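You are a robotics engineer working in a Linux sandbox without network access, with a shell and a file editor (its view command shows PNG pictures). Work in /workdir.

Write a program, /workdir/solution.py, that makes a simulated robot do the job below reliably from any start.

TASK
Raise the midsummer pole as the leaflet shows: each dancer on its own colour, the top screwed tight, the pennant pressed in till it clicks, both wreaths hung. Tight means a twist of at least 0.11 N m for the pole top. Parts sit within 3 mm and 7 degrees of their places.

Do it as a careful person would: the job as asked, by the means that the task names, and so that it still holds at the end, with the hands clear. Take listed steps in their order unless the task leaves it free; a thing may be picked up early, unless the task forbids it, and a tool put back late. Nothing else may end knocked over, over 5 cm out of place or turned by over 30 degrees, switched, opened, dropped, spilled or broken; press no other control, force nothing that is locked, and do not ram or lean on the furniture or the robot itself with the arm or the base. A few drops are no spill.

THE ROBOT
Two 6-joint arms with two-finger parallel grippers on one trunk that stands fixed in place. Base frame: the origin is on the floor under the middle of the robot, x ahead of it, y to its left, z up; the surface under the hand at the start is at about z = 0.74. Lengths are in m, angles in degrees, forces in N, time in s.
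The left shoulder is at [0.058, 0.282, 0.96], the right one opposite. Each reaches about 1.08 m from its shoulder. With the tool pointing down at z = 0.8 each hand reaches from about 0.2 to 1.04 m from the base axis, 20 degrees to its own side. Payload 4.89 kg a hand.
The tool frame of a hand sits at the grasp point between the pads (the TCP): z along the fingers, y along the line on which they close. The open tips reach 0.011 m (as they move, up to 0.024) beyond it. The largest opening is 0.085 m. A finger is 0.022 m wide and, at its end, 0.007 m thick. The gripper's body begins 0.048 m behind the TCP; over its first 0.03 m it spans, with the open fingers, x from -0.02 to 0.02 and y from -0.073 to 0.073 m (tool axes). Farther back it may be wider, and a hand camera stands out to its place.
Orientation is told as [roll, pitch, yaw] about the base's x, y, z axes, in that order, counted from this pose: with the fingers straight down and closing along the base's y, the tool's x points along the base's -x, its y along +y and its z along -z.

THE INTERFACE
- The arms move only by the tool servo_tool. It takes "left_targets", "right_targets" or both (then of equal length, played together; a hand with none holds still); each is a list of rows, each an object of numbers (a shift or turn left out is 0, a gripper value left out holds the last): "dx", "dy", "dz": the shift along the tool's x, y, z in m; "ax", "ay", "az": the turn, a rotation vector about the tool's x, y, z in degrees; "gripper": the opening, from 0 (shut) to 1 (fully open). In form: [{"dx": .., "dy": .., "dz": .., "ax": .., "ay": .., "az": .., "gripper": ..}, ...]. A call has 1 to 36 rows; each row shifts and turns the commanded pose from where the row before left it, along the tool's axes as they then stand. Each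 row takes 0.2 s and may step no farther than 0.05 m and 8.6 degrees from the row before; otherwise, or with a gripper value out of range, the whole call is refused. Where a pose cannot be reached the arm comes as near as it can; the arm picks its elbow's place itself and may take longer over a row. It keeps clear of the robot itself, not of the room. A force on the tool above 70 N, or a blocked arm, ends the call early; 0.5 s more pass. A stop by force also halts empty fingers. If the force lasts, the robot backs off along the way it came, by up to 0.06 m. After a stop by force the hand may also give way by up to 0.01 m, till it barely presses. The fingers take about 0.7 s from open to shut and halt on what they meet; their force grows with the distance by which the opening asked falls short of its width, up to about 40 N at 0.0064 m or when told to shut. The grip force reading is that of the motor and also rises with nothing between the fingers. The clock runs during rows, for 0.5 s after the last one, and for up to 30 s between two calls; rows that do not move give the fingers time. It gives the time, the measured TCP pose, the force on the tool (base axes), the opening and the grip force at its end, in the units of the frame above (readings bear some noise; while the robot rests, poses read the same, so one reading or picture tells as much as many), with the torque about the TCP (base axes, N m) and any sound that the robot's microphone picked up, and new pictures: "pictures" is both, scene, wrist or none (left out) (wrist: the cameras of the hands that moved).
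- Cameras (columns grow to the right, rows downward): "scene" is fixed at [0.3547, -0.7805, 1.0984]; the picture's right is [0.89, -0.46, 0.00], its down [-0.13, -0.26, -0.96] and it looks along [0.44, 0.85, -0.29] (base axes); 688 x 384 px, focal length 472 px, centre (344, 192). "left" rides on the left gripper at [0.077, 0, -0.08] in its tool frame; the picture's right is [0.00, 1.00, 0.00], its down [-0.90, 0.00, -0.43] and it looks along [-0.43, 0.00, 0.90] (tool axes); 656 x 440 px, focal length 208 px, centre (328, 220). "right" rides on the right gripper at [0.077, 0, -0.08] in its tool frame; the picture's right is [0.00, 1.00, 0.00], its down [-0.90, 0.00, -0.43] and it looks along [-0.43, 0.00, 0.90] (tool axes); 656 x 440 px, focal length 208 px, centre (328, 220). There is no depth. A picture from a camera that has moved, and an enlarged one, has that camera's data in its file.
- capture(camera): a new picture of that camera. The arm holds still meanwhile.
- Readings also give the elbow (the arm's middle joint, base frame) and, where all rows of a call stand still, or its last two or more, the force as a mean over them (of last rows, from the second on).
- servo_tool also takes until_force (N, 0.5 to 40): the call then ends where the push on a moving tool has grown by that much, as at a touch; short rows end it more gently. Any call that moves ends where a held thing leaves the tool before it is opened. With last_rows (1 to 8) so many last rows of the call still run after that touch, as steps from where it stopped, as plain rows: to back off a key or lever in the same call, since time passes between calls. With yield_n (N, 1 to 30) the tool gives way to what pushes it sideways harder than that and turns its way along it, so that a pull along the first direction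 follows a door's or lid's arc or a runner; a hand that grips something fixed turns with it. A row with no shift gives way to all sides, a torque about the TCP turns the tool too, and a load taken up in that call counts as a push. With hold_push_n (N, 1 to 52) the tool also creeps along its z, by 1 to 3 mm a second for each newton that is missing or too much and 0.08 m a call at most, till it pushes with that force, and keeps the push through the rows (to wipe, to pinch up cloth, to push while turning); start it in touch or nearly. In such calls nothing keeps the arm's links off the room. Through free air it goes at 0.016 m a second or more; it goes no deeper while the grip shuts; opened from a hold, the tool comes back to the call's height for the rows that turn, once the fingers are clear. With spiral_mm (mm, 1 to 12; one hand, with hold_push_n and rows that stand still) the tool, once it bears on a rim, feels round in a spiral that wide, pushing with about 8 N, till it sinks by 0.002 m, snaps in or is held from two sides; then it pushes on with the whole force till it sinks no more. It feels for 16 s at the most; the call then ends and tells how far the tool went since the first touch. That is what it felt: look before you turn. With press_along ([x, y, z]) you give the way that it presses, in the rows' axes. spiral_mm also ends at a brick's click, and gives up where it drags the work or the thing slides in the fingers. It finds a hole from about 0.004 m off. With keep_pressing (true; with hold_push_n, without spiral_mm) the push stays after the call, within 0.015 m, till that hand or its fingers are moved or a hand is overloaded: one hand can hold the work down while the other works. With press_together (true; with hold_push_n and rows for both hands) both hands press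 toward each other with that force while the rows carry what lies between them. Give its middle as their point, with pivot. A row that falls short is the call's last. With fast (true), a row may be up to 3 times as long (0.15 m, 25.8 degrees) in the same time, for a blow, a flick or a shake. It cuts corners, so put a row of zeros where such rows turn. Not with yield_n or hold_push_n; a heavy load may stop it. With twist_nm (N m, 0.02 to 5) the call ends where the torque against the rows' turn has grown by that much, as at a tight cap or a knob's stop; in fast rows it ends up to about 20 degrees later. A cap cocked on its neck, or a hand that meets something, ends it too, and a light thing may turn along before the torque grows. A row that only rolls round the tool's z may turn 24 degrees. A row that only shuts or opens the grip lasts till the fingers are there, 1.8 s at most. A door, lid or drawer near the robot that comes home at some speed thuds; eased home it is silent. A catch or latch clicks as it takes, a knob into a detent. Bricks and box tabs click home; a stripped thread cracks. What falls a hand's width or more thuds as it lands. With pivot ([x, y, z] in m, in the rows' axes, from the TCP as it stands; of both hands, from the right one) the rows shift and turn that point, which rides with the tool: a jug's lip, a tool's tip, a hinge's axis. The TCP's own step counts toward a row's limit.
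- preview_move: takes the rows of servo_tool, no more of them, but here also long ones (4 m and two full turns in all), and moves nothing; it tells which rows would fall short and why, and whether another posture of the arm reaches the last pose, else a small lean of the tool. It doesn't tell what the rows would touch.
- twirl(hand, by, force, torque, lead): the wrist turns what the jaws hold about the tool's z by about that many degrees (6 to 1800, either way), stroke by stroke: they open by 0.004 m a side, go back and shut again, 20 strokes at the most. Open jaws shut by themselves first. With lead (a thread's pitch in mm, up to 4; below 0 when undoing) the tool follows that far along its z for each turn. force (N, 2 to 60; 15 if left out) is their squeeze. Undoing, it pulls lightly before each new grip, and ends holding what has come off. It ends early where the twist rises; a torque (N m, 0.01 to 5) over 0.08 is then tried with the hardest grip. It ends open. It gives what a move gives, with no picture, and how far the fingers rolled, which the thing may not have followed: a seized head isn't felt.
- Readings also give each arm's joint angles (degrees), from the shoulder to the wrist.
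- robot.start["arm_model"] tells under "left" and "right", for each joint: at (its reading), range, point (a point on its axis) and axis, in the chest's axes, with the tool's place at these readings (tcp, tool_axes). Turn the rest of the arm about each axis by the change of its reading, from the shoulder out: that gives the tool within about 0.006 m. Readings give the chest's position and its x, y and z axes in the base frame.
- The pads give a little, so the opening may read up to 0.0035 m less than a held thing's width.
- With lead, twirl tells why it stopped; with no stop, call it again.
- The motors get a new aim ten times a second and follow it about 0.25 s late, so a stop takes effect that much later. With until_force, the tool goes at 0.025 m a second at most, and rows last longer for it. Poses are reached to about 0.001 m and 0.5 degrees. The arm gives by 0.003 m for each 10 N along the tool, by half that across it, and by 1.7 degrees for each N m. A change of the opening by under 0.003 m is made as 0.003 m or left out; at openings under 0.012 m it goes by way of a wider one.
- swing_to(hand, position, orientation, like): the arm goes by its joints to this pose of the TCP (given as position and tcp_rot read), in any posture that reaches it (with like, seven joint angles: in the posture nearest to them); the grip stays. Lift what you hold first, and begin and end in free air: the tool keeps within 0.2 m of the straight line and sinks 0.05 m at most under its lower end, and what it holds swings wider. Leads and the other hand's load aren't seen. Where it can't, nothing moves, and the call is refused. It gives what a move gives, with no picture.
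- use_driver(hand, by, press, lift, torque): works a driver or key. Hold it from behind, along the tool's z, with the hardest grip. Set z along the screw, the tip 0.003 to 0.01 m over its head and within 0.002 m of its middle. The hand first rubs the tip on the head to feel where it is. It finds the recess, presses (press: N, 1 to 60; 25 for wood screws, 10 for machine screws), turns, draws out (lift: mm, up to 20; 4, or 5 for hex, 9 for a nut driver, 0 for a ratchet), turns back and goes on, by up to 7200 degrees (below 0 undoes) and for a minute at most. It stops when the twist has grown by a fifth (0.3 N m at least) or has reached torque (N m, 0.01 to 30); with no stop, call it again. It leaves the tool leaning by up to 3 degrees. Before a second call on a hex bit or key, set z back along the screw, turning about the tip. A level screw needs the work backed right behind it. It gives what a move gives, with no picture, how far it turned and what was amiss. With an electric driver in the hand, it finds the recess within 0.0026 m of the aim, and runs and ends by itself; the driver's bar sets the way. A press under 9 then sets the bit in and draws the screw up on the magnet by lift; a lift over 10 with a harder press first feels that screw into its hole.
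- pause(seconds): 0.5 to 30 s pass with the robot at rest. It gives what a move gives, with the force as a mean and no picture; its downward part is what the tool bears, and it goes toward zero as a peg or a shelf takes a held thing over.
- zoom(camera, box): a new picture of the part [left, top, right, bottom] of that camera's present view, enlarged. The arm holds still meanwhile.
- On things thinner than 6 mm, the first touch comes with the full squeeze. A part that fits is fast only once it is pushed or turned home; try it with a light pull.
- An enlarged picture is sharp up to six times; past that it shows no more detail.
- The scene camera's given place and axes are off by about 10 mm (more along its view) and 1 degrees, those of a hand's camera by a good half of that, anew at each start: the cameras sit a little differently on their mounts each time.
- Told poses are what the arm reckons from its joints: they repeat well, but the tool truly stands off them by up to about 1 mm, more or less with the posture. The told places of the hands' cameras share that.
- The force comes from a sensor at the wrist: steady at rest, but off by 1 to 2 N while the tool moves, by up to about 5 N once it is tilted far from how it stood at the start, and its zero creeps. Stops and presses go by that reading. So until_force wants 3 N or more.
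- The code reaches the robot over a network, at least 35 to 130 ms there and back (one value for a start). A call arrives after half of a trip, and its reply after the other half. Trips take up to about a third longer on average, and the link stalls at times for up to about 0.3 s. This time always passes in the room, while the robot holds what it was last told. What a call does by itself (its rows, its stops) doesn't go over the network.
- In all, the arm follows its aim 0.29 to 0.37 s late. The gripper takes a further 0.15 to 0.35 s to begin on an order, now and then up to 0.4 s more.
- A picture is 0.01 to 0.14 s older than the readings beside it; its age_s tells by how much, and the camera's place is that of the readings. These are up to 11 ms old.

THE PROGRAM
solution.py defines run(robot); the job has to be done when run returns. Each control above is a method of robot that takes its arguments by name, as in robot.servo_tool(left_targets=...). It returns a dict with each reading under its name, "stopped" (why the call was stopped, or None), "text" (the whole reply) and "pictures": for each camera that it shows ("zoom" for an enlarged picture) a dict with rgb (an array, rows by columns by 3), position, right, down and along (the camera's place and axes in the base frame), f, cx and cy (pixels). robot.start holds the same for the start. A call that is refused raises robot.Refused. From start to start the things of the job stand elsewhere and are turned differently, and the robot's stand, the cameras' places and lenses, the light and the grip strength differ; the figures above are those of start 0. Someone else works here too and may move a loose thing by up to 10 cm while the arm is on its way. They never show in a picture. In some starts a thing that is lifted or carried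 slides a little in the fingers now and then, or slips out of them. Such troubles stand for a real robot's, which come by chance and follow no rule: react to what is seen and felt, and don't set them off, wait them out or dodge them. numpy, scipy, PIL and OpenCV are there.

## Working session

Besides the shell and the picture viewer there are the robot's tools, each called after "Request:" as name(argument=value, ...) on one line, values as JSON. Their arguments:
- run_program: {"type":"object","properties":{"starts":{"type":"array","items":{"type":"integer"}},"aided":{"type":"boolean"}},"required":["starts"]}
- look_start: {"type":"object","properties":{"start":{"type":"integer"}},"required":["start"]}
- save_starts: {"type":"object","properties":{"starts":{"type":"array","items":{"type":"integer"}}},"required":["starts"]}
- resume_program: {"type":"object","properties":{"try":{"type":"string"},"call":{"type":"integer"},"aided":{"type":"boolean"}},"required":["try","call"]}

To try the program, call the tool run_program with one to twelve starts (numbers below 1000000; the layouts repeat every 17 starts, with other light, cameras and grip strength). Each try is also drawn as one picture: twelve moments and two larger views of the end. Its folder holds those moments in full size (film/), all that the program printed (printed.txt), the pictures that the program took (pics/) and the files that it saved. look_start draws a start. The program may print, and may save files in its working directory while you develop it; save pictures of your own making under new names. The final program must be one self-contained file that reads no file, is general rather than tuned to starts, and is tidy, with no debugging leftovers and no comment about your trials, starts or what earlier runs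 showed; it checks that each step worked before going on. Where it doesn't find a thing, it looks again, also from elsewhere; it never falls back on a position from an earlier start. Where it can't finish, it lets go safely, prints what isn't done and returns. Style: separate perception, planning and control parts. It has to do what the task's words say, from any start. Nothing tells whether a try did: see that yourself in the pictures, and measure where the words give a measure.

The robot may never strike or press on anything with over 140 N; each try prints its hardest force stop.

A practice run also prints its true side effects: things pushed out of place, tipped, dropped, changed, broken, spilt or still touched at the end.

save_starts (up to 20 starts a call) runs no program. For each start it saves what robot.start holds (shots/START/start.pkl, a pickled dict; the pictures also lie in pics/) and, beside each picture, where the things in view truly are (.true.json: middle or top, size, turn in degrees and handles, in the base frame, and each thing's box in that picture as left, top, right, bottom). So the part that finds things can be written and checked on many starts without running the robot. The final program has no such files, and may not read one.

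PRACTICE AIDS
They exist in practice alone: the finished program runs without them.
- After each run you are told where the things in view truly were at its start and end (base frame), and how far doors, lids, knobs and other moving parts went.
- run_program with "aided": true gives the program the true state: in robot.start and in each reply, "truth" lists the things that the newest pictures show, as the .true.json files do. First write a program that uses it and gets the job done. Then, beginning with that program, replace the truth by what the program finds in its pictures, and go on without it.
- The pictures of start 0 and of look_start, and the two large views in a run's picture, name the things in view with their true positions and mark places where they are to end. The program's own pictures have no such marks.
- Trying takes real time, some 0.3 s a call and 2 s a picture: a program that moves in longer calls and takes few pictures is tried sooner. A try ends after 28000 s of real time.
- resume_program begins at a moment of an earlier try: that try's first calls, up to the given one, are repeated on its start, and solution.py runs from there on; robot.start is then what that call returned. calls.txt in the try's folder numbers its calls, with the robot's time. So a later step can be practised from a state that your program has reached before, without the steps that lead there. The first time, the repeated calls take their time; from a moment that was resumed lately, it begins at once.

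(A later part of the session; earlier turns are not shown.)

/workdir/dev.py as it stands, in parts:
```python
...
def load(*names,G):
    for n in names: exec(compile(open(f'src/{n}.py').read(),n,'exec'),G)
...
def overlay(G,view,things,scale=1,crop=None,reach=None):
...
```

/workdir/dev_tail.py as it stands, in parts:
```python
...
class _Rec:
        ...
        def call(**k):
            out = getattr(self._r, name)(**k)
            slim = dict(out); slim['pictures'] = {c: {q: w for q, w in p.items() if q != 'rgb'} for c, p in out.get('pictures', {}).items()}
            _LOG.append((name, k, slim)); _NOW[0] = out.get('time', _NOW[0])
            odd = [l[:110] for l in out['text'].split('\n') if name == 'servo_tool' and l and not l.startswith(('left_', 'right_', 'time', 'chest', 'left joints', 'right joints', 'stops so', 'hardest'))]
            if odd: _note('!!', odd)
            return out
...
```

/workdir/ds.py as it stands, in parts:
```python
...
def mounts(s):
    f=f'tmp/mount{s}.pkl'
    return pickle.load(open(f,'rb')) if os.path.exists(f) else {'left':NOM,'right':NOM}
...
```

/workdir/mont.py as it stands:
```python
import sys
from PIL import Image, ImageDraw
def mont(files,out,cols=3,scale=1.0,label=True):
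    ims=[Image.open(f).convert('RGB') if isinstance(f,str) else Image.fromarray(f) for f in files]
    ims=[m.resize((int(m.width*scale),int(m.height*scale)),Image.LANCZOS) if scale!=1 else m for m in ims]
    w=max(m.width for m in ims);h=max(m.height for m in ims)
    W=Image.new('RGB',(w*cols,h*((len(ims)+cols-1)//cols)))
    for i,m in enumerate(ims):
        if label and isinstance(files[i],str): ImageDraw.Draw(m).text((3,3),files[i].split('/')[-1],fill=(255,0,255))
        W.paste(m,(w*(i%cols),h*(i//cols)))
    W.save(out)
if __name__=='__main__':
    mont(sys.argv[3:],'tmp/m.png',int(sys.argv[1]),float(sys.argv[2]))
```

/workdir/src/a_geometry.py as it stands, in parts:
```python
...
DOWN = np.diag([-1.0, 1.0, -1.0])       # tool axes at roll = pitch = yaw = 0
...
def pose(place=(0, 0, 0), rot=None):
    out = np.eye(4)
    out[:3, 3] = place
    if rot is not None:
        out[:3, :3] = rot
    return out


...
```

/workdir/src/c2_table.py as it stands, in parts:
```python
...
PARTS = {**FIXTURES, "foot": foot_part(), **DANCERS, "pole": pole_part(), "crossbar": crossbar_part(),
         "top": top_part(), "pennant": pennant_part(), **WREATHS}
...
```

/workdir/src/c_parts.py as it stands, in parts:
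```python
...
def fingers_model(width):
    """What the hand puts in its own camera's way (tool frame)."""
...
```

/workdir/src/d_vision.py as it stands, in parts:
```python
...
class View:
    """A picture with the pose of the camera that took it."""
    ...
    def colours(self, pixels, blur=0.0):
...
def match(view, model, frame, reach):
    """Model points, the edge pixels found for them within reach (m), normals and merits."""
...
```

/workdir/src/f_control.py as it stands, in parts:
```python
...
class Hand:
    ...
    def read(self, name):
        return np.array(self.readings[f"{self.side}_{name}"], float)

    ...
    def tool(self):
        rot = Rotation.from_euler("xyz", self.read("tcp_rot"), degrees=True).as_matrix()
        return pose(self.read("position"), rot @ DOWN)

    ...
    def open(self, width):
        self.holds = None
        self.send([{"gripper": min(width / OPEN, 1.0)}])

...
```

Request:
run_program(starts=[0,1,3,5])

```text
start 0: the program ran to its end; ended at 545 s after 249 calls; force stops 0; side effects: none; picture: runs/015_start0/film.png
truly, at the start (base frame, m): maypole foot middle [0.788, 0.043, 0.756], turned 178.0 degrees; peg dancer middle [0.921, 0.183, 0.766], turned -146.0 degrees; peg dancer middle [0.676, -0.112, 0.766], turned -149.0 degrees; peg dancer middle [0.662, -0.025, 0.766], turned -141.0 degrees; peg dancer middle [0.651, 0.175, 0.766], turned -129.0 degrees; peg dancer middle [0.813, 0.467, 0.766], turned 96.0 degrees; garlanded pole middle [0.81, -0.29, 0.842], turned -90.0 degrees; crossbar middle [0.714, -0.315, 0.746], turned 142.0 degrees; flower wreath middle [0.731, 0.396, 0.747], turned 165.0 degrees; flower wreath middle [0.826, 0.226, 0.747], turned 134.0 degrees; pole top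 middle [0.804, -0.08, 0.752], turned -138.0 degrees; pennant middle [0.835, -0.206, 0.777], turned 10.0 degrees; address label middle [0.785, 0.62, 0.815], turned -90.0 degrees; leaflet middle [1.02, -0.125, 0.873], turned -82.0 degrees; label feeder middle [0.811, 0.62, 0.777], turned -90.0 degrees
truly, at the end (base frame, m): maypole foot middle [0.685, 0.087, 0.756], turned 75.0 degrees; peg dancer middle [0.634, 0.101, 0.788], turned -175.0 degrees; peg dancer middle [0.657, 0.043, 0.788], turned -163.0 degrees; peg dancer middle [0.718, 0.046, 0.788], turned -155.0 degrees; peg dancer middle [0.734, 0.106, 0.788], turned -145.0 degrees; peg dancer middle [0.682, 0.14, 0.788], turned -131.0 degrees; garlanded pole middle [0.768, 0.057, 0.769], turned -109.0 degrees; crossbar middle [0.714, -0.315, 0.746], turned 142.0 degrees; flower wreath middle [0.71, 0.27, 0.747], turned 135.0 degrees; flower wreath middle [0.826, 0.226, 0.747], turned 134.0 degrees; pole top middle [0.804, -0.08, 0.752], turned -138.0 degrees; pennant middle [0.835, -0.206, 0.777], turned 10.0 degrees; leaflet middle [1.02, -0.125, 0.873], turned -82.0 degrees; address label middle [0.785, 0.62, 0.815], turned -90.0 degrees
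truly, parts that move: green mailer right inner wall turns from 90 (shut) to 0 (open) degrees: 0 at the start, 0 to 0 on the way, 0 at the end; green mailer right wall top turns from 90 (shut) to 0 (open) degrees: 0 at the start, 0 to 0 on the way, 0 at the end
e 1978, in run
    Job(robot).carry_out()
    ~~~~~~~~~~~~~~~~~~~~^^
  File "solution.py", line 1973, in carry_out
    self.advance()
    ~~~~~~~~~~~~^^
  File "solution.py", line 1964, in advance
    self.fit_in(name, carry)
    ~~~~~~~~~~~^^^^^^^^^^^^^
  File "solution.py", line 2011, in g
    try: out = f(self, *a, **k)
               ~^^^^^^^^^^^^^^^
  File "solution.py", line 1872, in fit_in
    raise Mishap(f"the {name} is not in its place")
<run_path>.Mishap: the pole is not in its place

mishaps ['250:the pole is not in its place']
sim 545 cpu 102 calls 250

start 1: the program ran to its end; ended at 729 s after 335 calls; force stops 0; side effects: maypole pole is still touched; picture: runs/015_start1/film.png
truly, at the start (base frame, m): maypole foot middle [0.885, 0.141, 0.756], turned -146.0 degrees; peg dancer middle [0.714, 0.183, 0.766], turned 116.0 degrees; peg dancer middle [0.714, 0.329, 0.766], turned 60.0 degrees; peg dancer middle [0.888, 0.303, 0.766], turned -59.0 degrees; peg dancer middle [0.655, 0.361, 0.766], turned 90.0 degrees; peg dancer middle [0.787, 0.396, 0.766], turned -56.0 degrees; garlanded pole middle [0.81, -0.19, 0.842], turned -90.0 degrees; crossbar middle [0.715, 0.009, 0.746], turned -119.0 degrees; flower wreath middle [0.678, 0.613, 0.747], turned -170.0 degrees; flower wreath middle [0.862, 0.589, 0.747], turned -54.0 degrees; pole top middle [0.912, -0.022, 0.752], turned 149.0 degrees; pennant middle [0.835, -0.106, 0.777], turned 10.0 degrees; address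 label middle [0.785, 0.72, 0.815], turned -90.0 degrees
truly, at the end (base frame, m): maypole foot middle [0.719, 0.018, 0.756], turned -92.0 degrees; peg dancer middle [0.772, 0.016, 0.788], turned 114.0 degrees; peg dancer middle [0.737, 0.068, 0.788], turned 60.0 degrees; peg dancer middle [0.677, 0.051, 0.788], turned -61.0 degrees; peg dancer middle [0.675, -0.012, 0.788], turned 28.0 degrees; peg dancer middle [0.734, -0.033, 0.788], turned -56.0 degrees; garlanded pole middle [0.719, 0.019, 0.841], turned -94.0 degrees; crossbar middle [0.719, 0.019, 0.918], turned -93.0 degrees; flower wreath middle [0.678, 0.613, 0.747], turned -170.0 degrees; flower wreath middle [0.71, 0.239, 0.747], turned 36.0 degrees; pole top middle [0.719, 0.019, 0.955], turned -153.0 degrees; pennant middle [0.835, -0.106, 0.777], turned 10.0 degrees
truly, parts that move: green mailer right inner wall turns from 90 (shut) to 0 (open) degrees: 0 at the start, 0 to 0 on the way, 0 at the end; green mailer right wall top turns from 90 (shut) to 0 (open) degrees: 0 at the start, 0 to 0 on the way, 0 at the end
s.update(self.robot.servo_tool(**{self.side + "_targets": rows}, **options))
                         ~~~~~~~~~~~~~~~~~~~~~^^^^^^^^^^^^^^^^^^^^^^^^^^^^^^^^^^^^^^^^^^^^^
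  File "solution.py", line 1999, in call
    out = getattr(self._r, name)(**k)
           ~~~~~~~~~~~~^^
Refused: row 1 steps farther than a row can; nothing moved

sim 729 cpu 113 calls 335

start 3: the program ran to its end; ended at 582 s after 276 calls; force stops 0; side effects: maypole pole is still touched; picture: runs/015_start3/film.png
truly, at the start (base frame, m): maypole foot middle [0.869, -0.044, 0.756], turned 123.0 degrees; peg dancer middle [0.984, 0.206, 0.766], turned 156.0 degrees; peg dancer middle [0.663, -0.055, 0.766], turned -124.0 degrees; peg dancer middle [0.898, 0.237, 0.766], turned 164.0 degrees; peg dancer middle [0.873, 0.106, 0.766], turned -130.0 degrees; peg dancer middle [0.986, 0.143, 0.766], turned 175.0 degrees; garlanded pole middle [0.81, -0.29, 0.842], turned -90.0 degrees; crossbar middle [0.732, -0.065, 0.746], turned 96.0 degrees; flower wreath middle [0.81, 0.203, 0.747], turned 4.0 degrees; flower wreath middle [0.665, 0.23, 0.747], turned -101.0 degrees; pole top middle [0.923, -0.278, 0.752], turned -20.0 degrees; pennant middle [0.835, -0.206, 0.777], turned 10.0 degrees; address label middle [0.785, 0.62, 0.815], turned -90.0 degrees; label feeder middle [0.811, 0.62, 0.777], turned -90.0 degrees
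truly, at the end (base frame, m): maypole foot middle [0.77, -0.05, 0.756], turned 91.0 degrees; peg dancer middle [0.716, -0.051, 0.788], turned 159.0 degrees; peg dancer middle [0.754, -0.1, 0.788], turned -122.0 degrees; peg dancer middle [0.813, -0.08, 0.788], turned -169.0 degrees; peg dancer middle [0.812, -0.018, 0.788], turned -131.0 degrees; peg dancer middle [0.752, 0.0, 0.788], turned -154.0 degrees; garlanded pole middle [0.769, -0.049, 0.864], turned -118.0 degrees; crossbar middle [0.68, 0.36, 0.746], turned 66.0 degrees; flower wreath middle [0.81, 0.203, 0.747], turned 4.0 degrees; flower wreath middle [0.665, 0.23, 0.747], turned -101.0 degrees; pole top middle [0.923, -0.278, 0.752], turned -20.0 degrees; pennant middle [0.835, -0.206, 0.777], turned 10.0 degrees; address label middle [0.785, 0.62, 0.815], turned -90.0 degrees; leaflet middle [1.184, 0.078, 0.873], turned -93.0 degrees
truly, parts that move: green mailer right inner wall turns from 90 (shut) to 0 (open) degrees: 0 at the start, 0 to 0 on the way, 0 at the end
~~^^^^^^^^^^^^^
  File "solution.py", line 2011, in g
    try: out = f(self, *a, **k)
               ~^^^^^^^^^^^^^^^
  File "solution.py", line 1861, in fit_in
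    self.insert(hand, grip, carry.goal @ grip.tool)
    ~~~~~~~~~~~^^^^^^^^^^^^^^^^^^^^^^^^^^^^^^^^^^^^
  File "solution.py", line 2011, in g
    try: out = f(self, *a, **k)
               ~^^^^^^^^^^^^^^^
  File "solution.py", line 1842, in insert
    raise Mishap(f"the {name} does not go in")
<run_path>.Mishap: the pole does not go in

mishaps ['277:the pole does not go in']
sim 582 cpu 104 calls 277

start 5: the program ran to its end; ended at 590 s after 294 calls; force stops 0; side effects: maypole pole is still touched; picture: runs/015_start5/film.png
truly, at the start (base frame, m): maypole foot middle [0.721, 0.093, 0.756], turned -88.0 degrees; peg dancer middle [0.945, 0.422, 0.766], turned -80.0 degrees; peg dancer middle [0.939, 0.34, 0.766], turned -169.0 degrees; peg dancer middle [1.009, 0.253, 0.766], turned 142.0 degrees; peg dancer middle [0.927, 0.235, 0.766], turned -64.0 degrees; peg dancer middle [0.874, 0.174, 0.766], turned 24.0 degrees; garlanded pole middle [0.81, -0.29, 0.842], turned -90.0 degrees; crossbar middle [0.81, -0.389, 0.746], turned -14.0 degrees; flower wreath middle [0.762, 0.502, 0.747], turned -100.0 degrees; flower wreath middle [0.832, -0.036, 0.747], turned 178.0 degrees; pole top middle [0.688, -0.201, 0.752], turned 10.0 degrees; pennant middle [0.835, -0.206, 0.777], turned 10.0 degrees; address label middle [0.785, 0.62, 0.815], turned -90.0 degrees
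truly, at the end (base frame, m): maypole foot middle [0.721, 0.02, 0.756], turned -90.0 degrees; peg dancer middle [0.774, 0.019, 0.788], turned -169.0 degrees; peg dancer middle [0.737, 0.071, 0.788], turned -168.0 degrees; peg dancer middle [0.677, 0.051, 0.788], turned 114.0 degrees; peg dancer middle [0.678, -0.011, 0.788], turned -68.0 degrees; peg dancer middle [0.737, -0.03, 0.788], turned 24.0 degrees; garlanded pole middle [0.722, 0.02, 0.864], turned -96.0 degrees; crossbar middle [0.81, -0.389, 0.746], turned -14.0 degrees; flower wreath middle [0.711, 0.24, 0.747], turned -10.0 degrees; flower wreath middle [0.83, 0.179, 0.747], turned 178.0 degrees; pole top middle [0.688, -0.201, 0.752], turned 10.0 degrees; pennant middle [0.835, -0.206, 0.777], turned 10.0 degrees; leaflet middle [1.036, -0.126, 0.873], turned -98.0 degrees; address label middle [0.785, 0.62, 0.815], turned -90.0 degrees
truly, parts that move: green mailer right inner wall turns from 90 (shut) to 0 (open) degrees: 0 at the start, 0 to 0 on the way, 0 at the end; green mailer right wall top turns from 90 (shut) to 0 (open) degrees: 0 at the start, 0 to 0 on the way, 0 at the end
~~^^^^^^^^^^^^^
  File "solution.py", line 2011, in g
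    try: out = f(self, *a, **k)
               ~^^^^^^^^^^^^^^^
  File "solution.py", line 1861, in fit_in
    self.insert(hand, grip, carry.goal @ grip.tool)
    ~~~~~~~~~~~^^^^^^^^^^^^^^^^^^^^^^^^^^^^^^^^^^^^
  File "solution.py", line 2011, in g
    try: out = f(self, *a, **k)
               ~^^^^^^^^^^^^^^^
  File "solution.py", line 1842, in insert
    raise Mishap(f"the {name} does not go in")
<run_path>.Mishap: the pole does not go in

mishaps ['295:the pole does not go in']
sim 590 cpu 103 calls 295
```

```bash
cd /workdir && head -125 runs/015_start0/trace.txt | cut -c1-170
```

```text
   1    0.0 take_stock
   1    0.0   survey 
   3    6.2     travel right [700.0 -330.0 1100.0] ->  lean 16 roll -4
   6   10.0     travel right [700.0 -70.0 1100.0] ->  lean 16 roll 19
  10   18.0     travel left [700.0 190.0 1100.0] ->  lean 16 roll 9
  13   22.0     travel left [700.0 470.0 1100.0] ->  lean 16 roll -18
  15   22.0   seek   
  15   22.0     ~ find leaflet sup 1.00 sc 0.71 at [995.5 -129.5 874.1] yaw -84 zz 1.00
  15   22.0     ~ find foot sup 0.35 sc 0.84 at [791.0 42.4 756.1] yaw 178 zz 1.00
  15   22.0   calibrate left
  16   37.4     travel left [754.3 106.4 990.4]  ->  lean 17 roll 118
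  17   37.4     ~ firm foot sup 1.00 sc 0.98 at [790.9 33.7 744.2] d [0.3 0.1 4.2] [-0.1 -0.5 -0.1]
  18   44.2     travel left [594.1 207.7 1018.6]  ->  lean 44 roll 61
  19   44.2     ~ firm foot sup 0.86 sc 0.98 at [782.1 33.7 742.8] d [-2.3 1.5 2.8] [-0.4 0.0 -0.0]
  20   51.1     travel left [772.4 39.9 980.8]  ->  lean 5 roll 27
  21   51.1     ~ firm foot sup 1.00 sc 0.98 at [777.6 41.9 740.4] d [-0.2 -0.1 0.4] [-0.3 0.4 -0.1]
  22   57.1     travel left [736.2 233.1 1015.6]  ->  lean 34 roll -27
  23   57.1     ~ firm foot sup 0.83 sc 0.97 at [777.4 45.8 738.1] d [0.6 -1.6 -1.9] [-0.3 0.3 -0.1]
  24   63.6     travel left [600.0 96.1 1015.6]  ->  lean 34 roll -50
  25   63.6     ~ firm foot sup 0.82 sc 0.98 at [783.9 53.6 737.2] d [2.0 -0.8 -2.8] [0.3 0.4 0.1]
  26   70.0     travel left [763.8 8.2 997.4]  ->  lean 10 roll -83
  27   70.0     ~ firm foot sup 1.00 sc 0.98 at [790.9 53.4 743.2] d [-0.2 0.5 3.2] [0.7 0.1 0.0]
  28   76.2     travel left [505.1 -36.5 1006.7]  ->  lean 52 roll -85
  29   76.2     ~ firm foot sup 0.91 sc 0.98 at [791.0 52.5 746.9] d [-6.3 0.2 6.9] [0.5 -0.0 0.4]
  29   76.2     ~ mount [-2.16 6.58 4.32] [-0.49 0.34 0.21] foot [788.1 43.3 740.6] n 7 miss 0.96
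  29   76.2   calibrate right
  31   92.0     travel right [714.3 43.7 991.0]  ->  lean 17 roll -140
  32   92.0     ~ firm foot sup 1.00 sc 0.99 at [785.7 44.7 745.2] d [-0.9 0.1 4.5] [0.3 0.5 0.0]
  33   98.2     travel right [546.1 -43.6 1019.2]  ->  lean 44 roll -92
  34   98.2     ~ firm foot sup 0.83 sc 0.98 at [785.0 45.1 744.6] d [-3.2 -1.8 4.0] [0.2 0.0 0.1]
  35  105.1     travel right [595.7 91.8 1016.2]  ->  lean 34 roll -1
  36  105.1     ~ firm foot sup 0.89 sc 0.98 at [787.7 43.7 745.9] d [-4.2 0.8 5.2] [0.0 -0.3 -0.0]
  37  111.7     travel right [645.6 -94.8 1016.2]  ->  lean 34 roll 24
  38  111.7     ~ firm foot sup 0.81 sc 0.98 at [788.0 38.6 744.0] d [-2.5 -2.0 3.4] [-0.4 -0.2 -0.2]
  39  118.4     travel right [712.4 -243.5 1007.3]  ->  lean 52 roll 49
  40  118.4     ~ firm foot sup 0.83 sc 0.97 at [786.4 37.1 740.7] d [-0.0 -0.1 0.1] [-0.3 -0.0 -0.0]
  41  124.5     travel right [803.9 2.6 998.0]  ->  lean 10 roll 65
  42  124.5     ~ firm foot sup 1.00 sc 0.99 at [788.1 39.8 745.2] d [0.0 -0.2 4.6] [-0.4 -0.0 -0.0]
  43  132.3     travel right [638.6 -212.9 1007.3]  ->  lean 52 roll 162
  44  132.3     ~ firm foot sup 0.83 sc 0.97 at [782.8 40.7 742.3] d [-0.7 -1.6 1.7] [-0.1 0.3 0.1]
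  44  132.3     ~ mount [0.23 -1.28 4.46] [0.39 0.19 0.19] foot [788.1 42.9 740.0] n 7 miss 0.64
  44  132.3   seek   
  44  132.3     ~ find leaflet sup 1.00 sc 0.76 at [988.8 -128.1 874.1] yaw -84 zz 1.00
  44  132.3     ~ find rack sup 1.00 sc 0.95 at [810.2 -252.0 752.0] yaw -90 zz 1.00
  44  132.3     ~ find stand sup 1.00 sc 0.92 at [808.4 373.2 799.5] yaw 88 zz 1.00
  44  132.3     ~ find feeder sup 1.00 sc 0.91 at [796.9 619.6 777.7] yaw -88 zz 1.00
  44  132.3     ~ find foot sup 0.83 sc 0.97 at [788.5 42.8 756.1] yaw 178 zz 1.00
  44  132.3     ~ find purple dancer sup 0.36 sc 0.95 at [813.8 467.8 766.1] yaw -0 zz 1.00
  44  132.3     ~ find red dancer sup 0.34 sc 0.97 at [922.1 182.1 766.1] yaw -0 zz 1.00
  44  132.3     ~ find blue dancer sup 0.69 sc 0.92 at [676.1 -111.3 766.1] yaw -0 zz 1.00
  44  132.3     ~ find yellow dancer sup 0.59 sc 0.96 at [661.5 -25.2 766.0] yaw -0 zz 1.00
  44  132.3     ~ find crossbar sup 0.80 sc 0.95 at [713.8 -314.9 746.1] yaw 142 zz 1.00
  44  132.3     ~ find left wreath sup 0.80 sc 0.91 at [730.3 396.0 748.2] yaw 164 zz 0.07
  44  132.3     ~ find right wreath sup 0.68 sc 0.89 at [825.2 226.1 748.2] yaw 134 zz 0.07
  44  132.3     ~ find pole sup 0.60 sc 0.87 at [810.2 -290.2 842.3] yaw 94 zz 1.00
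  44  132.3     ~ find pennant sup 0.52 sc 0.88 at [835.2 -205.9 777.0] yaw 11 zz 1.00
  44  132.3     ~ find top sup 0.72 sc 0.90 at [803.6 -80.4 752.5] yaw 41 zz -0.07
  44  132.3     ~ find white dancer sup 0.70 sc 0.76 at [651.1 174.5 766.0] yaw -0 zz 1.00
  44  132.3 slide_foot carry(0.3 left w70 c0.0 tilt0 sp16 goal[710 70 740])
  44  132.3   grasp left foot carry(0.3 left w70 c0.0 tilt0 sp16 goal[710 70 740])
  46  174.1     travel left [829.7 54.4 829.5] ->  lean 0 roll 32
  48  175.0     ~ level foot sup 0.73 sc 0.98 at [788.1 43.3 740.1] d [-0.3 0.5 0.1] [-0.1 0.2 0.1]
  50  179.9     feel [-0.1 -0.1 -50.0]  -> 0 at[829.8 54.5 780.2] F[-0.1 0.0 0.6] M[0.01 0.00 0.03] w85.2
  51  182.2     shut ->  at[829.8 54.7 780.2] F[-0.3 1.1 0.9] M[-0.04 0.00 0.02] w70.1
  54  193.2   release left 0.05 0.0861
  57  197.3   ~ level foot sup 0.68 sc 0.98 at [709.5 70.7 740.1] d [-0.5 0.7 0.1] [0.1 0.1 0.6]
  57  197.3 fit_in blue dancer carry(0.1 right w23 c0.0 tilt0 sp16 goal[694 20 762])
  57  197.3   grasp right blue dancer carry(0.1 right w23 c0.0 tilt0 sp16 goal[694 20 762])
  61  211.1     travel right [676.0 -111.3 830.3] ->  lean 0 roll -14
  63  212.7     ~ level blue dancer sup 0.91 sc 0.94 at [676.1 -111.7 740.0] d [0.0 -0.4 0.0] [-0.0 0.1 -0.0]
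  65  217.9     feel [-0.0 -0.1 -58.5]  -> 0 at[675.9 -112.3 771.9] F[-0.1 -0.1 0.6] M[0.02 -0.03 0.00] w38.9
  66  219.3     shut ->  at[675.9 -112.3 771.9] F[-0.2 -0.3 0.8] M[0.04 -0.03 0.00] w23.5
  66  219.3   lift right blue dancer
  67  221.6     feel [0.0 0.0 30.0]  -> 0 at[675.9 -111.3 801.3] F[-0.2 0.0 -0.1] M[0.01 -0.05 -0.02] w23.5
  67  221.6   insert right  [693.8 20.0 793.8]
  68  225.2     travel right [693.6 19.3 828.9] ->  lean 0 roll -6
  69  225.2     ~ firm blue dancer sup 0.38 sc 0.79 at [694.9 19.6 796.5] d [-0.6 -0.5 0.0] [-0.4 -0.1 0.0]
  69  225.2     ~ slid blue dancer sup 0.49 sc 0.79 at [694.4 19.2 798.7] d [-0.0 -0.5 -2.1] [-0.4 -2.1 0.0]
  69  225.2     ~ slid blue dancer sup 0.49 sc 0.79 at [694.4 19.2 798.7] d [-2.4 -0.5 -1.9] [-0.4 -10.1 0.1]
  69  225.2     ~ slid blue dancer sup 0.48 sc 0.79 at [694.4 19.2 798.7] d [2.3 -0.5 -2.0] [-0.4 5.9 -0.1]
  69  225.2     ~ slid blue dancer sup 0.49 sc 0.79 at [694.4 19.2 798.6] d [-5.8 -0.5 -1.0] [-0.4 -22.0 0.2]
  69  225.2     ~ slid blue dancer sup 0.16 sc 0.43 at [696.5 20.6 796.2] d [3.3 -0.3 1.3] [-0.3 1.1 -0.1]
  70  225.2     ~ level foot sup 0.98 sc 0.97 at [709.9 70.5 740.1] d [0.4 -0.2 0.0] [-0.0 -0.0 0.1]
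  72  228.0     ~ firm blue dancer sup 0.36 sc 0.78 at [693.8 19.6 777.5] d [-0.0 -0.1 0.0] [-0.2 -0.0 0.0]
  72  228.0     ~ slid blue dancer sup 0.50 sc 0.78 at [693.3 19.3 779.6] d [0.6 -0.1 -2.1] [-0.2 -2.0 0.0]
  72  228.0     ~ slid blue dancer sup 0.51 sc 0.80 at [693.3 19.3 779.6] d [-1.8 -0.1 -1.9] [-0.1 -9.9 0.1]
  72  228.0     ~ slid blue dancer sup 0.50 sc 0.78 at [693.3 19.4 779.6] d [2.9 -0.0 -1.9] [-0.2 6.0 -0.1]
  72  228.0     ~ slid blue dancer sup 0.29 sc 0.73 at [682.5 13.2 773.0] d [7.2 0.2 5.6] [-0.9 18.2 0.1]
  72  228.0     ~ slid blue dancer sup 0.19 sc 0.36 at [703.1 25.3 779.7] d [-5.1 0.1 -1.2] [-0.8 -9.7 -0.2]
  73  228.0     ~ level foot sup 0.98 sc 0.97 at [709.7 70.6 740.1] d [-0.2 0.1 0.0] [0.0 -0.1 0.1]
  77  234.2     trim [694.2 20.4 804.8] ->  err[-0.2 -0.0 -0.4] 0.3
  78  236.3       !! ['stopped in row 8 (right hand): the force on the tool changed by as much as was asked; the commanded pose now l']
  78  236.3     feel [-0.0 0.0 -17.0]  0.002 -> 1 at[694.0 20.6 794.1] F[0.0 0.1 2.1] M[0.00 -0.03 -0.01] w23.5
  78  236.3   release right 0.0585 0.0308
  81  240.4   ~ seat blue dancer sup 0.99 sc 0.94 at [693.3 19.7 762.0] d [-0.6 -0.2 0.0] [-0.2 0.3 0.0]
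  81  240.4 fit_in white dancer carry(0.1 left w23 c0.0 tilt0 sp16 goal[752 102 762])
  81  240.4   grasp left white dancer carry(0.1 left w23 c0.0 tilt0 sp16 goal[752 102 762])
  85  253.2     travel left [651.1 174.5 830.2] ->  lean 0 roll -20
  87  255.0     ~ level white dancer sup 0.87 sc 0.82 at [650.8 174.4 740.0] d [-0.3 -0.1 0.0] [0.0 0.1 -0.0]
  89  260.3     feel [-0.1 0.0 -58.5]  -> 0 at[651.1 174.8 772.5] F[0.2 0.1 0.5] M[-0.01 0.03 0.01] w39.1
  90  261.8     shut ->  at[651.1 174.8 772.4] F[0.2 -0.2 0.3] M[0.01 0.04 0.01] w23.3
  90  261.8   lift left white dancer
  91  264.1     feel [0.0 0.0 30.0]  -> 0 at[650.7 175.1 801.4] F[-0.1 -0.1 0.1] M[0.00 -0.01 -0.01] w23.3
  91  264.1   insert left  [752.2 102.1 793.9]
  92  267.8     travel left [752.5 102.5 829.6] ->  lean 0 roll -15
  93  267.8     ~ firm white dancer sup 0.47 sc 0.55 at [752.8 102.0 796.4] d [-0.5 0.4 -0.0] [0.3 0.0 -0.0]
  93  267.8     ~ slid white dancer sup 0.60 sc 0.56 at [752.2 102.3 798.2] d [0.1 0.3 -1.7] [0.4 -1.1 -0.0]
  93  267.8     ~ slid white dancer sup 0.60 sc 0.57 at [752.2 102.2 798.1] d [-2.3 0.3 -1.5] [0.4 -9.0 -0.1]
  93  267.8     ~ slid white dancer sup 0.58 sc 0.57 at [752.2 102.3 798.2] d [2.5 0.3 -1.6] [0.4 6.9 0.1]
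  93  267.8     ~ slid white dancer sup 0.60 sc 0.56 at [752.2 102.2 797.9] d [-5.8 0.3 -0.5] [0.4 -20.9 -0.2]
  93  267.8     ~ slid white dancer sup 0.21 sc 0.37 at [760.8 96.8 798.7] d [-4.2 -0.1 -1.3] [-0.1 -9.1 -0.0]
  94  267.8     ~ level foot sup 0.85 sc 0.97 at [709.6 70.4 740.2] d [-0.1 -0.2 0.1] [-0.0 0.2 -0.2]
  96  270.7     ~ firm white dancer sup 0.55 sc 0.59 at [751.9 101.6 777.5] d [0.0 0.1 -0.0] [-0.1 0.0 -0.0]
  96  270.7     ~ slid white dancer sup 0.55 sc 0.61 at [751.8 101.6 777.7] d [0.1 0.1 -0.2] [-0.0 0.0 -0.0]
  96  270.7     ~ slid white dancer sup 0.32 sc 0.43 at [743.2 106.6 776.9] d [7.6 0.2 1.0] [-0.2 4.1 0.1]
  96  270.7     ~ slid white dancer sup 0.55 sc 0.59 at [751.7 101.6 777.7] d [2.5 0.0 0.0] [0.0 8.1 0.1]
  96  270.7     ~ slid white dancer sup 0.28 sc 0.30 at [742.4 107.1 777.5] d [5.1 0.3 1.2] [-0.6 -1.9 0.2]
  96  270.7     ~ slid white dancer sup 0.25 sc 0.40 at [761.9 95.9 780.8] d [-5.6 0.1 -2.4] [-0.1 -11.8 -0.1]
  97  270.7     ~ level foot sup 0.87 sc 0.97 at [709.5 70.4 740.3] d [-0.2 0.0 0.1] [-0.0 0.2 0.1]
  98  273.5     trim [753.0 101.5 805.7] ->  err[-0.2 -0.2 -0.2] 0.1
  99  275.7       !! ['stopped in row 8 (left hand): the force on the tool changed by as much as was asked; the commanded pose now li']
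  99  275.7     feel [-0.1 0.0 -17.0]  0.002 -> 1 at[752.7 101.1 794.3] F[0.1 -0.4 1.0] M[0.06 0.02 0.00] w23.3
  99  275.7   release left 0.0585 0.0308
 102  279.8   ~ seat white dancer sup 0.95 sc 0.92 at [751.8 101.7 762.0] d [-0.4 -0.3 0.0] [0.1 0.1 -0.0]
 102  279.8 fit_in red dancer carry(0.2 left w23 c0.0 tilt0 sp16 goal[657 70 763])
```

View /workdir/runs/015_start1/film.png

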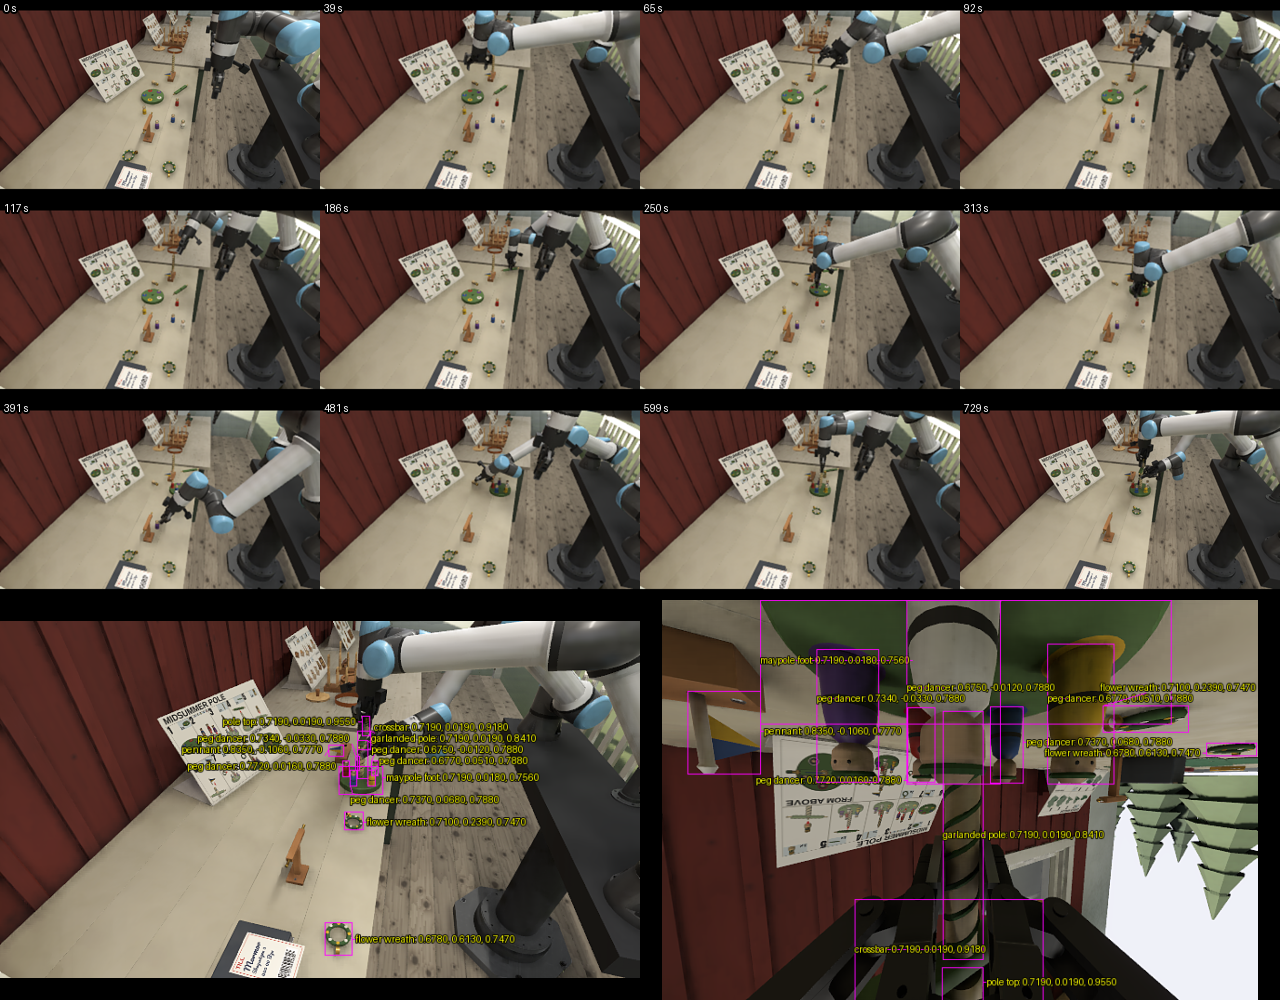

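```bash
cd /workdir && cat > vf.py <<'EOF'
# offline access to the fits of a run:  vf.py RUN call[:index] ...
import sys,glob,pickle,numpy as np,cv2
from PIL import Image
from mont import mont
np.set_printoptions(precision=2,suppress=True,linewidth=160)
G=globals()
for _n in 'a_geometry b_mesh c_parts c2_table d_vision d2_sight e_plan'.split(): exec(compile(open(f'/workdir/src/{_n}.py').read(),_n,'exec'),G)
from dev import overlay
class Run:
    def __init__(s,name):
        s.dir=glob.glob(f'/workdir/runs/{name}*')[0] if '_' not in name else f'/workdir/runs/{name}'; s.name=name
        vars(s).update(pickle.load(open(s.dir+'/log.pkl','rb'))); s.files={}
        fs=sorted(glob.glob(s.dir+'/pics/*.png'),key=lambda f:int(f.split('/')[-1].split('_')[0])); fs=[f for f in fs if not f.split('/')[-1].startswith('000_')]
        cs=[i for i,e in enumerate(s.log) if e[0] in('zoom','capture')]; s.files=dict(zip(cs[::-1],fs[::-1]))
    def state(s,call):
        return next(e[2] for e in s.log[call::-1] if 'left_opening' in e[2])
    def view(s,call):
        name,k,out=s.log[call]; side=k['camera']; pic=dict(list(out['pictures'].values())[0]); pic['rgb']=np.array(Image.open(s.files[call]).convert('RGB'))
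        st=s.state(call); tool=pose(st[side+'_position'],Rotation.from_euler('xyz',st[side+'_tcp_rot'],degrees=True).as_matrix()@DOWN)
        v=View(pic,tool@s.mounts[side],s.colours[side]); v.tool=tool; v.side=side; v.in_hand=[(fingers_model(st[side+'_opening']),tool)]; v.screens=v.in_hand; v.raw=pic['rgb']
        return v
    def of(s,f):
        v=s.view(f['call']); v.screens=v.in_hand+[(PARTS[n].model,T) for n,T in f['screens'] if n]; return v
    def at(s,call): return [f for f in s.fits if f['call']==call]
def show(v,name,frame,reach=None,gamma=.6):
    keep=v.rgb; v.rgb=np.clip(keep,0,9)**gamma; v2=v.blurred
    img=overlay(G,v,[(PARTS[name].model,frame)],1,None,None); v.rgb=keep
    if reach:
        _,e,_,me=match(v,PARTS[name].model,frame,reach)
        for u in e[me>0]: cv2.circle(img,(int(u[0]),int(u[1])),1,(0,255,255),-1)
    return img
if __name__=='__main__':
    ims=[]
    for a in sys.argv[1:]:
        if 'start' in a: R=Run(a); continue
        c,_,i=a.partition(':'); fs=R.at(int(c)-1)      # numbers as in trace.txt
        if not fs: ims.append(R.view(int(c)-1).raw); continue
        f=fs[int(i or 0)]; ims.append(show(R.of(f),f['name'],f['out'],.001))
    mont(ims,'/workdir/tmp/m.png',2 if len(ims)<5 else 3,1 if len(ims)<5 else .75)
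EOF
grep -n "fit_in pole" -A32 runs/015_start0/trace.txt | grep -v "slid" | cut -c1-170; tail -12 runs/015_start0/trace.txt | head -0; python vf.py 015_start0 69:0 69:1 93:0 93:1
```

```text
227: 188  443.6 fit_in pole carry(0.1 right w20 c0.0 tilt0 sp16 goal[709 70 745])
228- 188  443.6   grasp right pole carry(0.1 right w20 c0.0 tilt0 sp16 goal[709 70 745])
229- 191  454.7     travel right [810.1 -290.1 976.3] ->  lean 0 roll -15
230- 193  455.8     ~ level pole sup 0.86 sc 0.94 at [810.3 -290.2 746.5] d [0.1 -0.1 -0.0] [0.0 -0.0 1.6]
231- 195  462.7     feel [0.1 0.0 -79.9]  -> 0 at[809.9 -290.4 895.6] F[-0.2 -0.3 0.7] M[0.06 -0.01 0.00] w36.0
232- 196  464.3     shut ->  at[809.9 -290.4 895.5] F[0.0 -0.5 0.8] M[0.05 0.00 0.00] w20.4
233- 196  464.3   lift right pole
234- 197  466.8     feel [0.0 0.0 33.5]  -> 0 at[810.0 -290.4 929.0] F[-0.2 0.1 -0.4] M[0.00 0.00 -0.01] w20.4
235- 197  466.8   insert right  [709.4 70.4 894.8]
236- 199  474.0     travel right [709.1 70.3 936.5] ->  lean 0 roll 16
237- 200  474.0     ~ firm pole sup 0.10 sc 0.50 at [709.2 71.1 787.3] d [-0.4 1.0 -0.0] [-0.3 -0.0 -0.0]
243- 201  474.0     ~ level foot sup 0.93 sc 0.94 at [709.0 69.6 740.5] d [-0.4 -0.5 0.0] [0.0 0.0 0.2]
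244- 204  479.2     ~ firm pole sup 0.24 sc 0.72 at [710.9 69.4 767.5] d [-0.4 0.2 -0.0] [-0.1 -0.0 -0.0]
250- 205  479.2     ~ level foot sup 0.80 sc 0.88 at [696.9 69.6 740.5] d [-12.1 0.1 -0.0] [0.0 0.0 -3.3]
251- 209  485.6     trim [699.3 70.4 914.5] ->  err[0.4 0.3 -0.6] 0.3
252- 210  486.9       !! ['stopped in row 4 (right hand): the force on the tool changed by as much as was asked; the commanded pose now l']
253- 210  486.9     feel [-0.0 -0.0 -24.5]  0.002 -> 1 at[699.9 71.0 913.2] F[0.4 -0.5 1.4] M[0.11 0.06 -0.05] w20.4
254- 213  490.8     ~ firm pole sup 0.18 sc 0.72 at [697.6 68.7 768.4] d [-0.3 0.2 -0.0] [-0.0 -0.0 -0.0]
```

View /workdir/tmp/m.png

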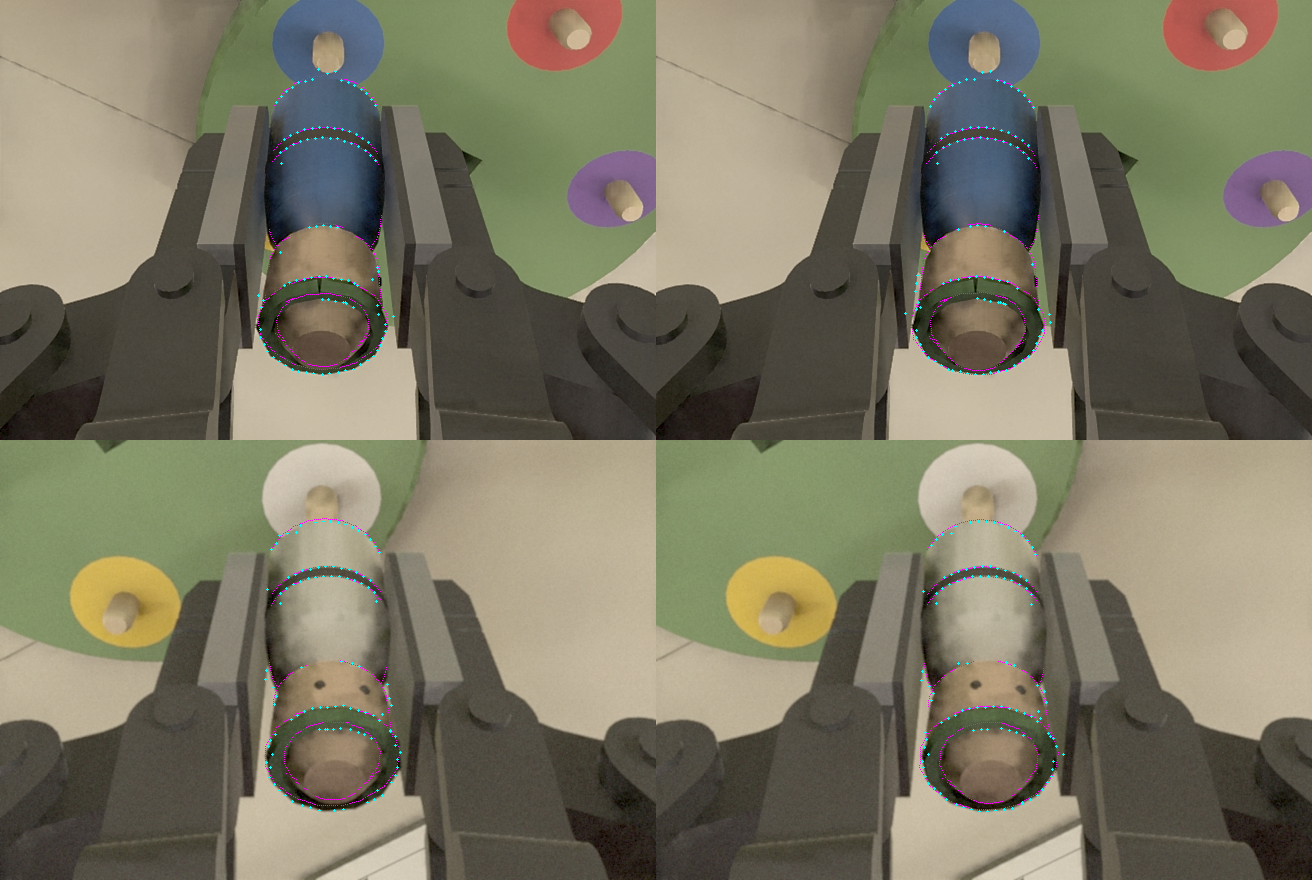

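```bash
cd /workdir && sed -n 237,290p runs/015_start0/trace.txt | cut -c1-150 | grep -v "slid" | head -30;  python vf.py 015_start0 193 200 201 204 205 213
```

```text
 200  474.0     ~ firm pole sup 0.10 sc 0.50 at [709.2 71.1 787.3] d [-0.4 1.0 -0.0] [-0.3 -0.0 -0.0]
 201  474.0     ~ level foot sup 0.93 sc 0.94 at [709.0 69.6 740.5] d [-0.4 -0.5 0.0] [0.0 0.0 0.2]
 204  479.2     ~ firm pole sup 0.24 sc 0.72 at [710.9 69.4 767.5] d [-0.4 0.2 -0.0] [-0.1 -0.0 -0.0]
 205  479.2     ~ level foot sup 0.80 sc 0.88 at [696.9 69.6 740.5] d [-12.1 0.1 -0.0] [0.0 0.0 -3.3]
 209  485.6     trim [699.3 70.4 914.5] ->  err[0.4 0.3 -0.6] 0.3
 210  486.9       !! ['stopped in row 4 (right hand): the force on the tool changed by as much as was asked; the commanded pose now l']
 210  486.9     feel [-0.0 -0.0 -24.5]  0.002 -> 1 at[699.9 71.0 913.2] F[0.4 -0.5 1.4] M[0.11 0.06 -0.05] w20.4
 213  490.8     ~ firm pole sup 0.18 sc 0.72 at [697.6 68.7 768.4] d [-0.3 0.2 -0.0] [-0.0 -0.0 -0.0]
 214  490.8     ~ level foot sup 0.85 sc 0.90 at [689.9 74.7 740.5] d [-7.0 5.1 0.0] [0.1 0.0 -4.5]
 217  496.4     trim [694.0 75.1 915.4] ->  err[0.2 0.1 0.1] 0.2
 218  497.6       !! ['stopped in row 3 (right hand): the force on the tool changed by as much as was asked; the commanded pose now l']
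 218  497.6     feel [-0.0 0.0 -24.5]  0.002 -> 1 at[694.2 74.8 915.4] F[0.7 -0.8 1.2] M[0.01 0.06 -0.01] w20.4
 222  502.6     ~ firm pole sup 0.29 sc 0.72 at [690.9 74.7 768.4] d [-0.2 -0.4 -0.0] [0.3 -0.0 0.0]
 223  502.6     ~ level foot sup 0.87 sc 0.91 at [688.1 80.1 740.5] d [-1.8 5.4 -0.0] [0.0 -0.0 -3.6]
 225  506.9     trim [691.3 79.9 915.4] ->  err[0.2 -0.0 0.2] 0.3
 226  508.1       !! ['stopped in row 3 (right hand): the force on the tool changed by as much as was asked; the commanded pose now l']
 226  508.1     feel [-0.0 0.0 -24.5]  0.002 -> 1 at[691.6 79.6 915.2] F[0.5 -0.6 1.6] M[0.06 0.08 -0.03] w20.4
 229  512.0     ~ firm pole sup 0.26 sc 0.72 at [688.5 79.7 768.5] d [-0.1 -0.2 -0.0] [0.1 -0.0 0.0]
 230  512.0     ~ level foot sup 0.91 sc 0.91 at [686.2 85.6 740.5] d [-1.8 5.5 -0.0] [0.0 -0.0 -3.5]
 235  520.0     trim [689.8 84.9 916.7] ->  err[0.6 0.2 0.7] 0.1
 236  521.3       !! ['stopped in row 3 (right hand): the force on the tool changed by as much as was asked; the commanded pose now l']
 236  521.3     feel [-0.0 0.0 -24.5]  0.002 -> 1 at[690.2 84.7 917.6] F[1.5 0.3 2.3] M[0.07 -0.02 -0.04] w20.4
 239  525.2     ~ firm pole sup 0.22 sc 0.75 at [685.3 82.5 769.0] d [0.7 -0.3 0.0] [0.1 0.0 0.0]
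 240  525.2     ~ level foot sup 0.96 sc 0.97 at [685.7 86.7 740.5] d [-0.5 1.1 0.0] [-0.0 -0.0 -0.7]
```

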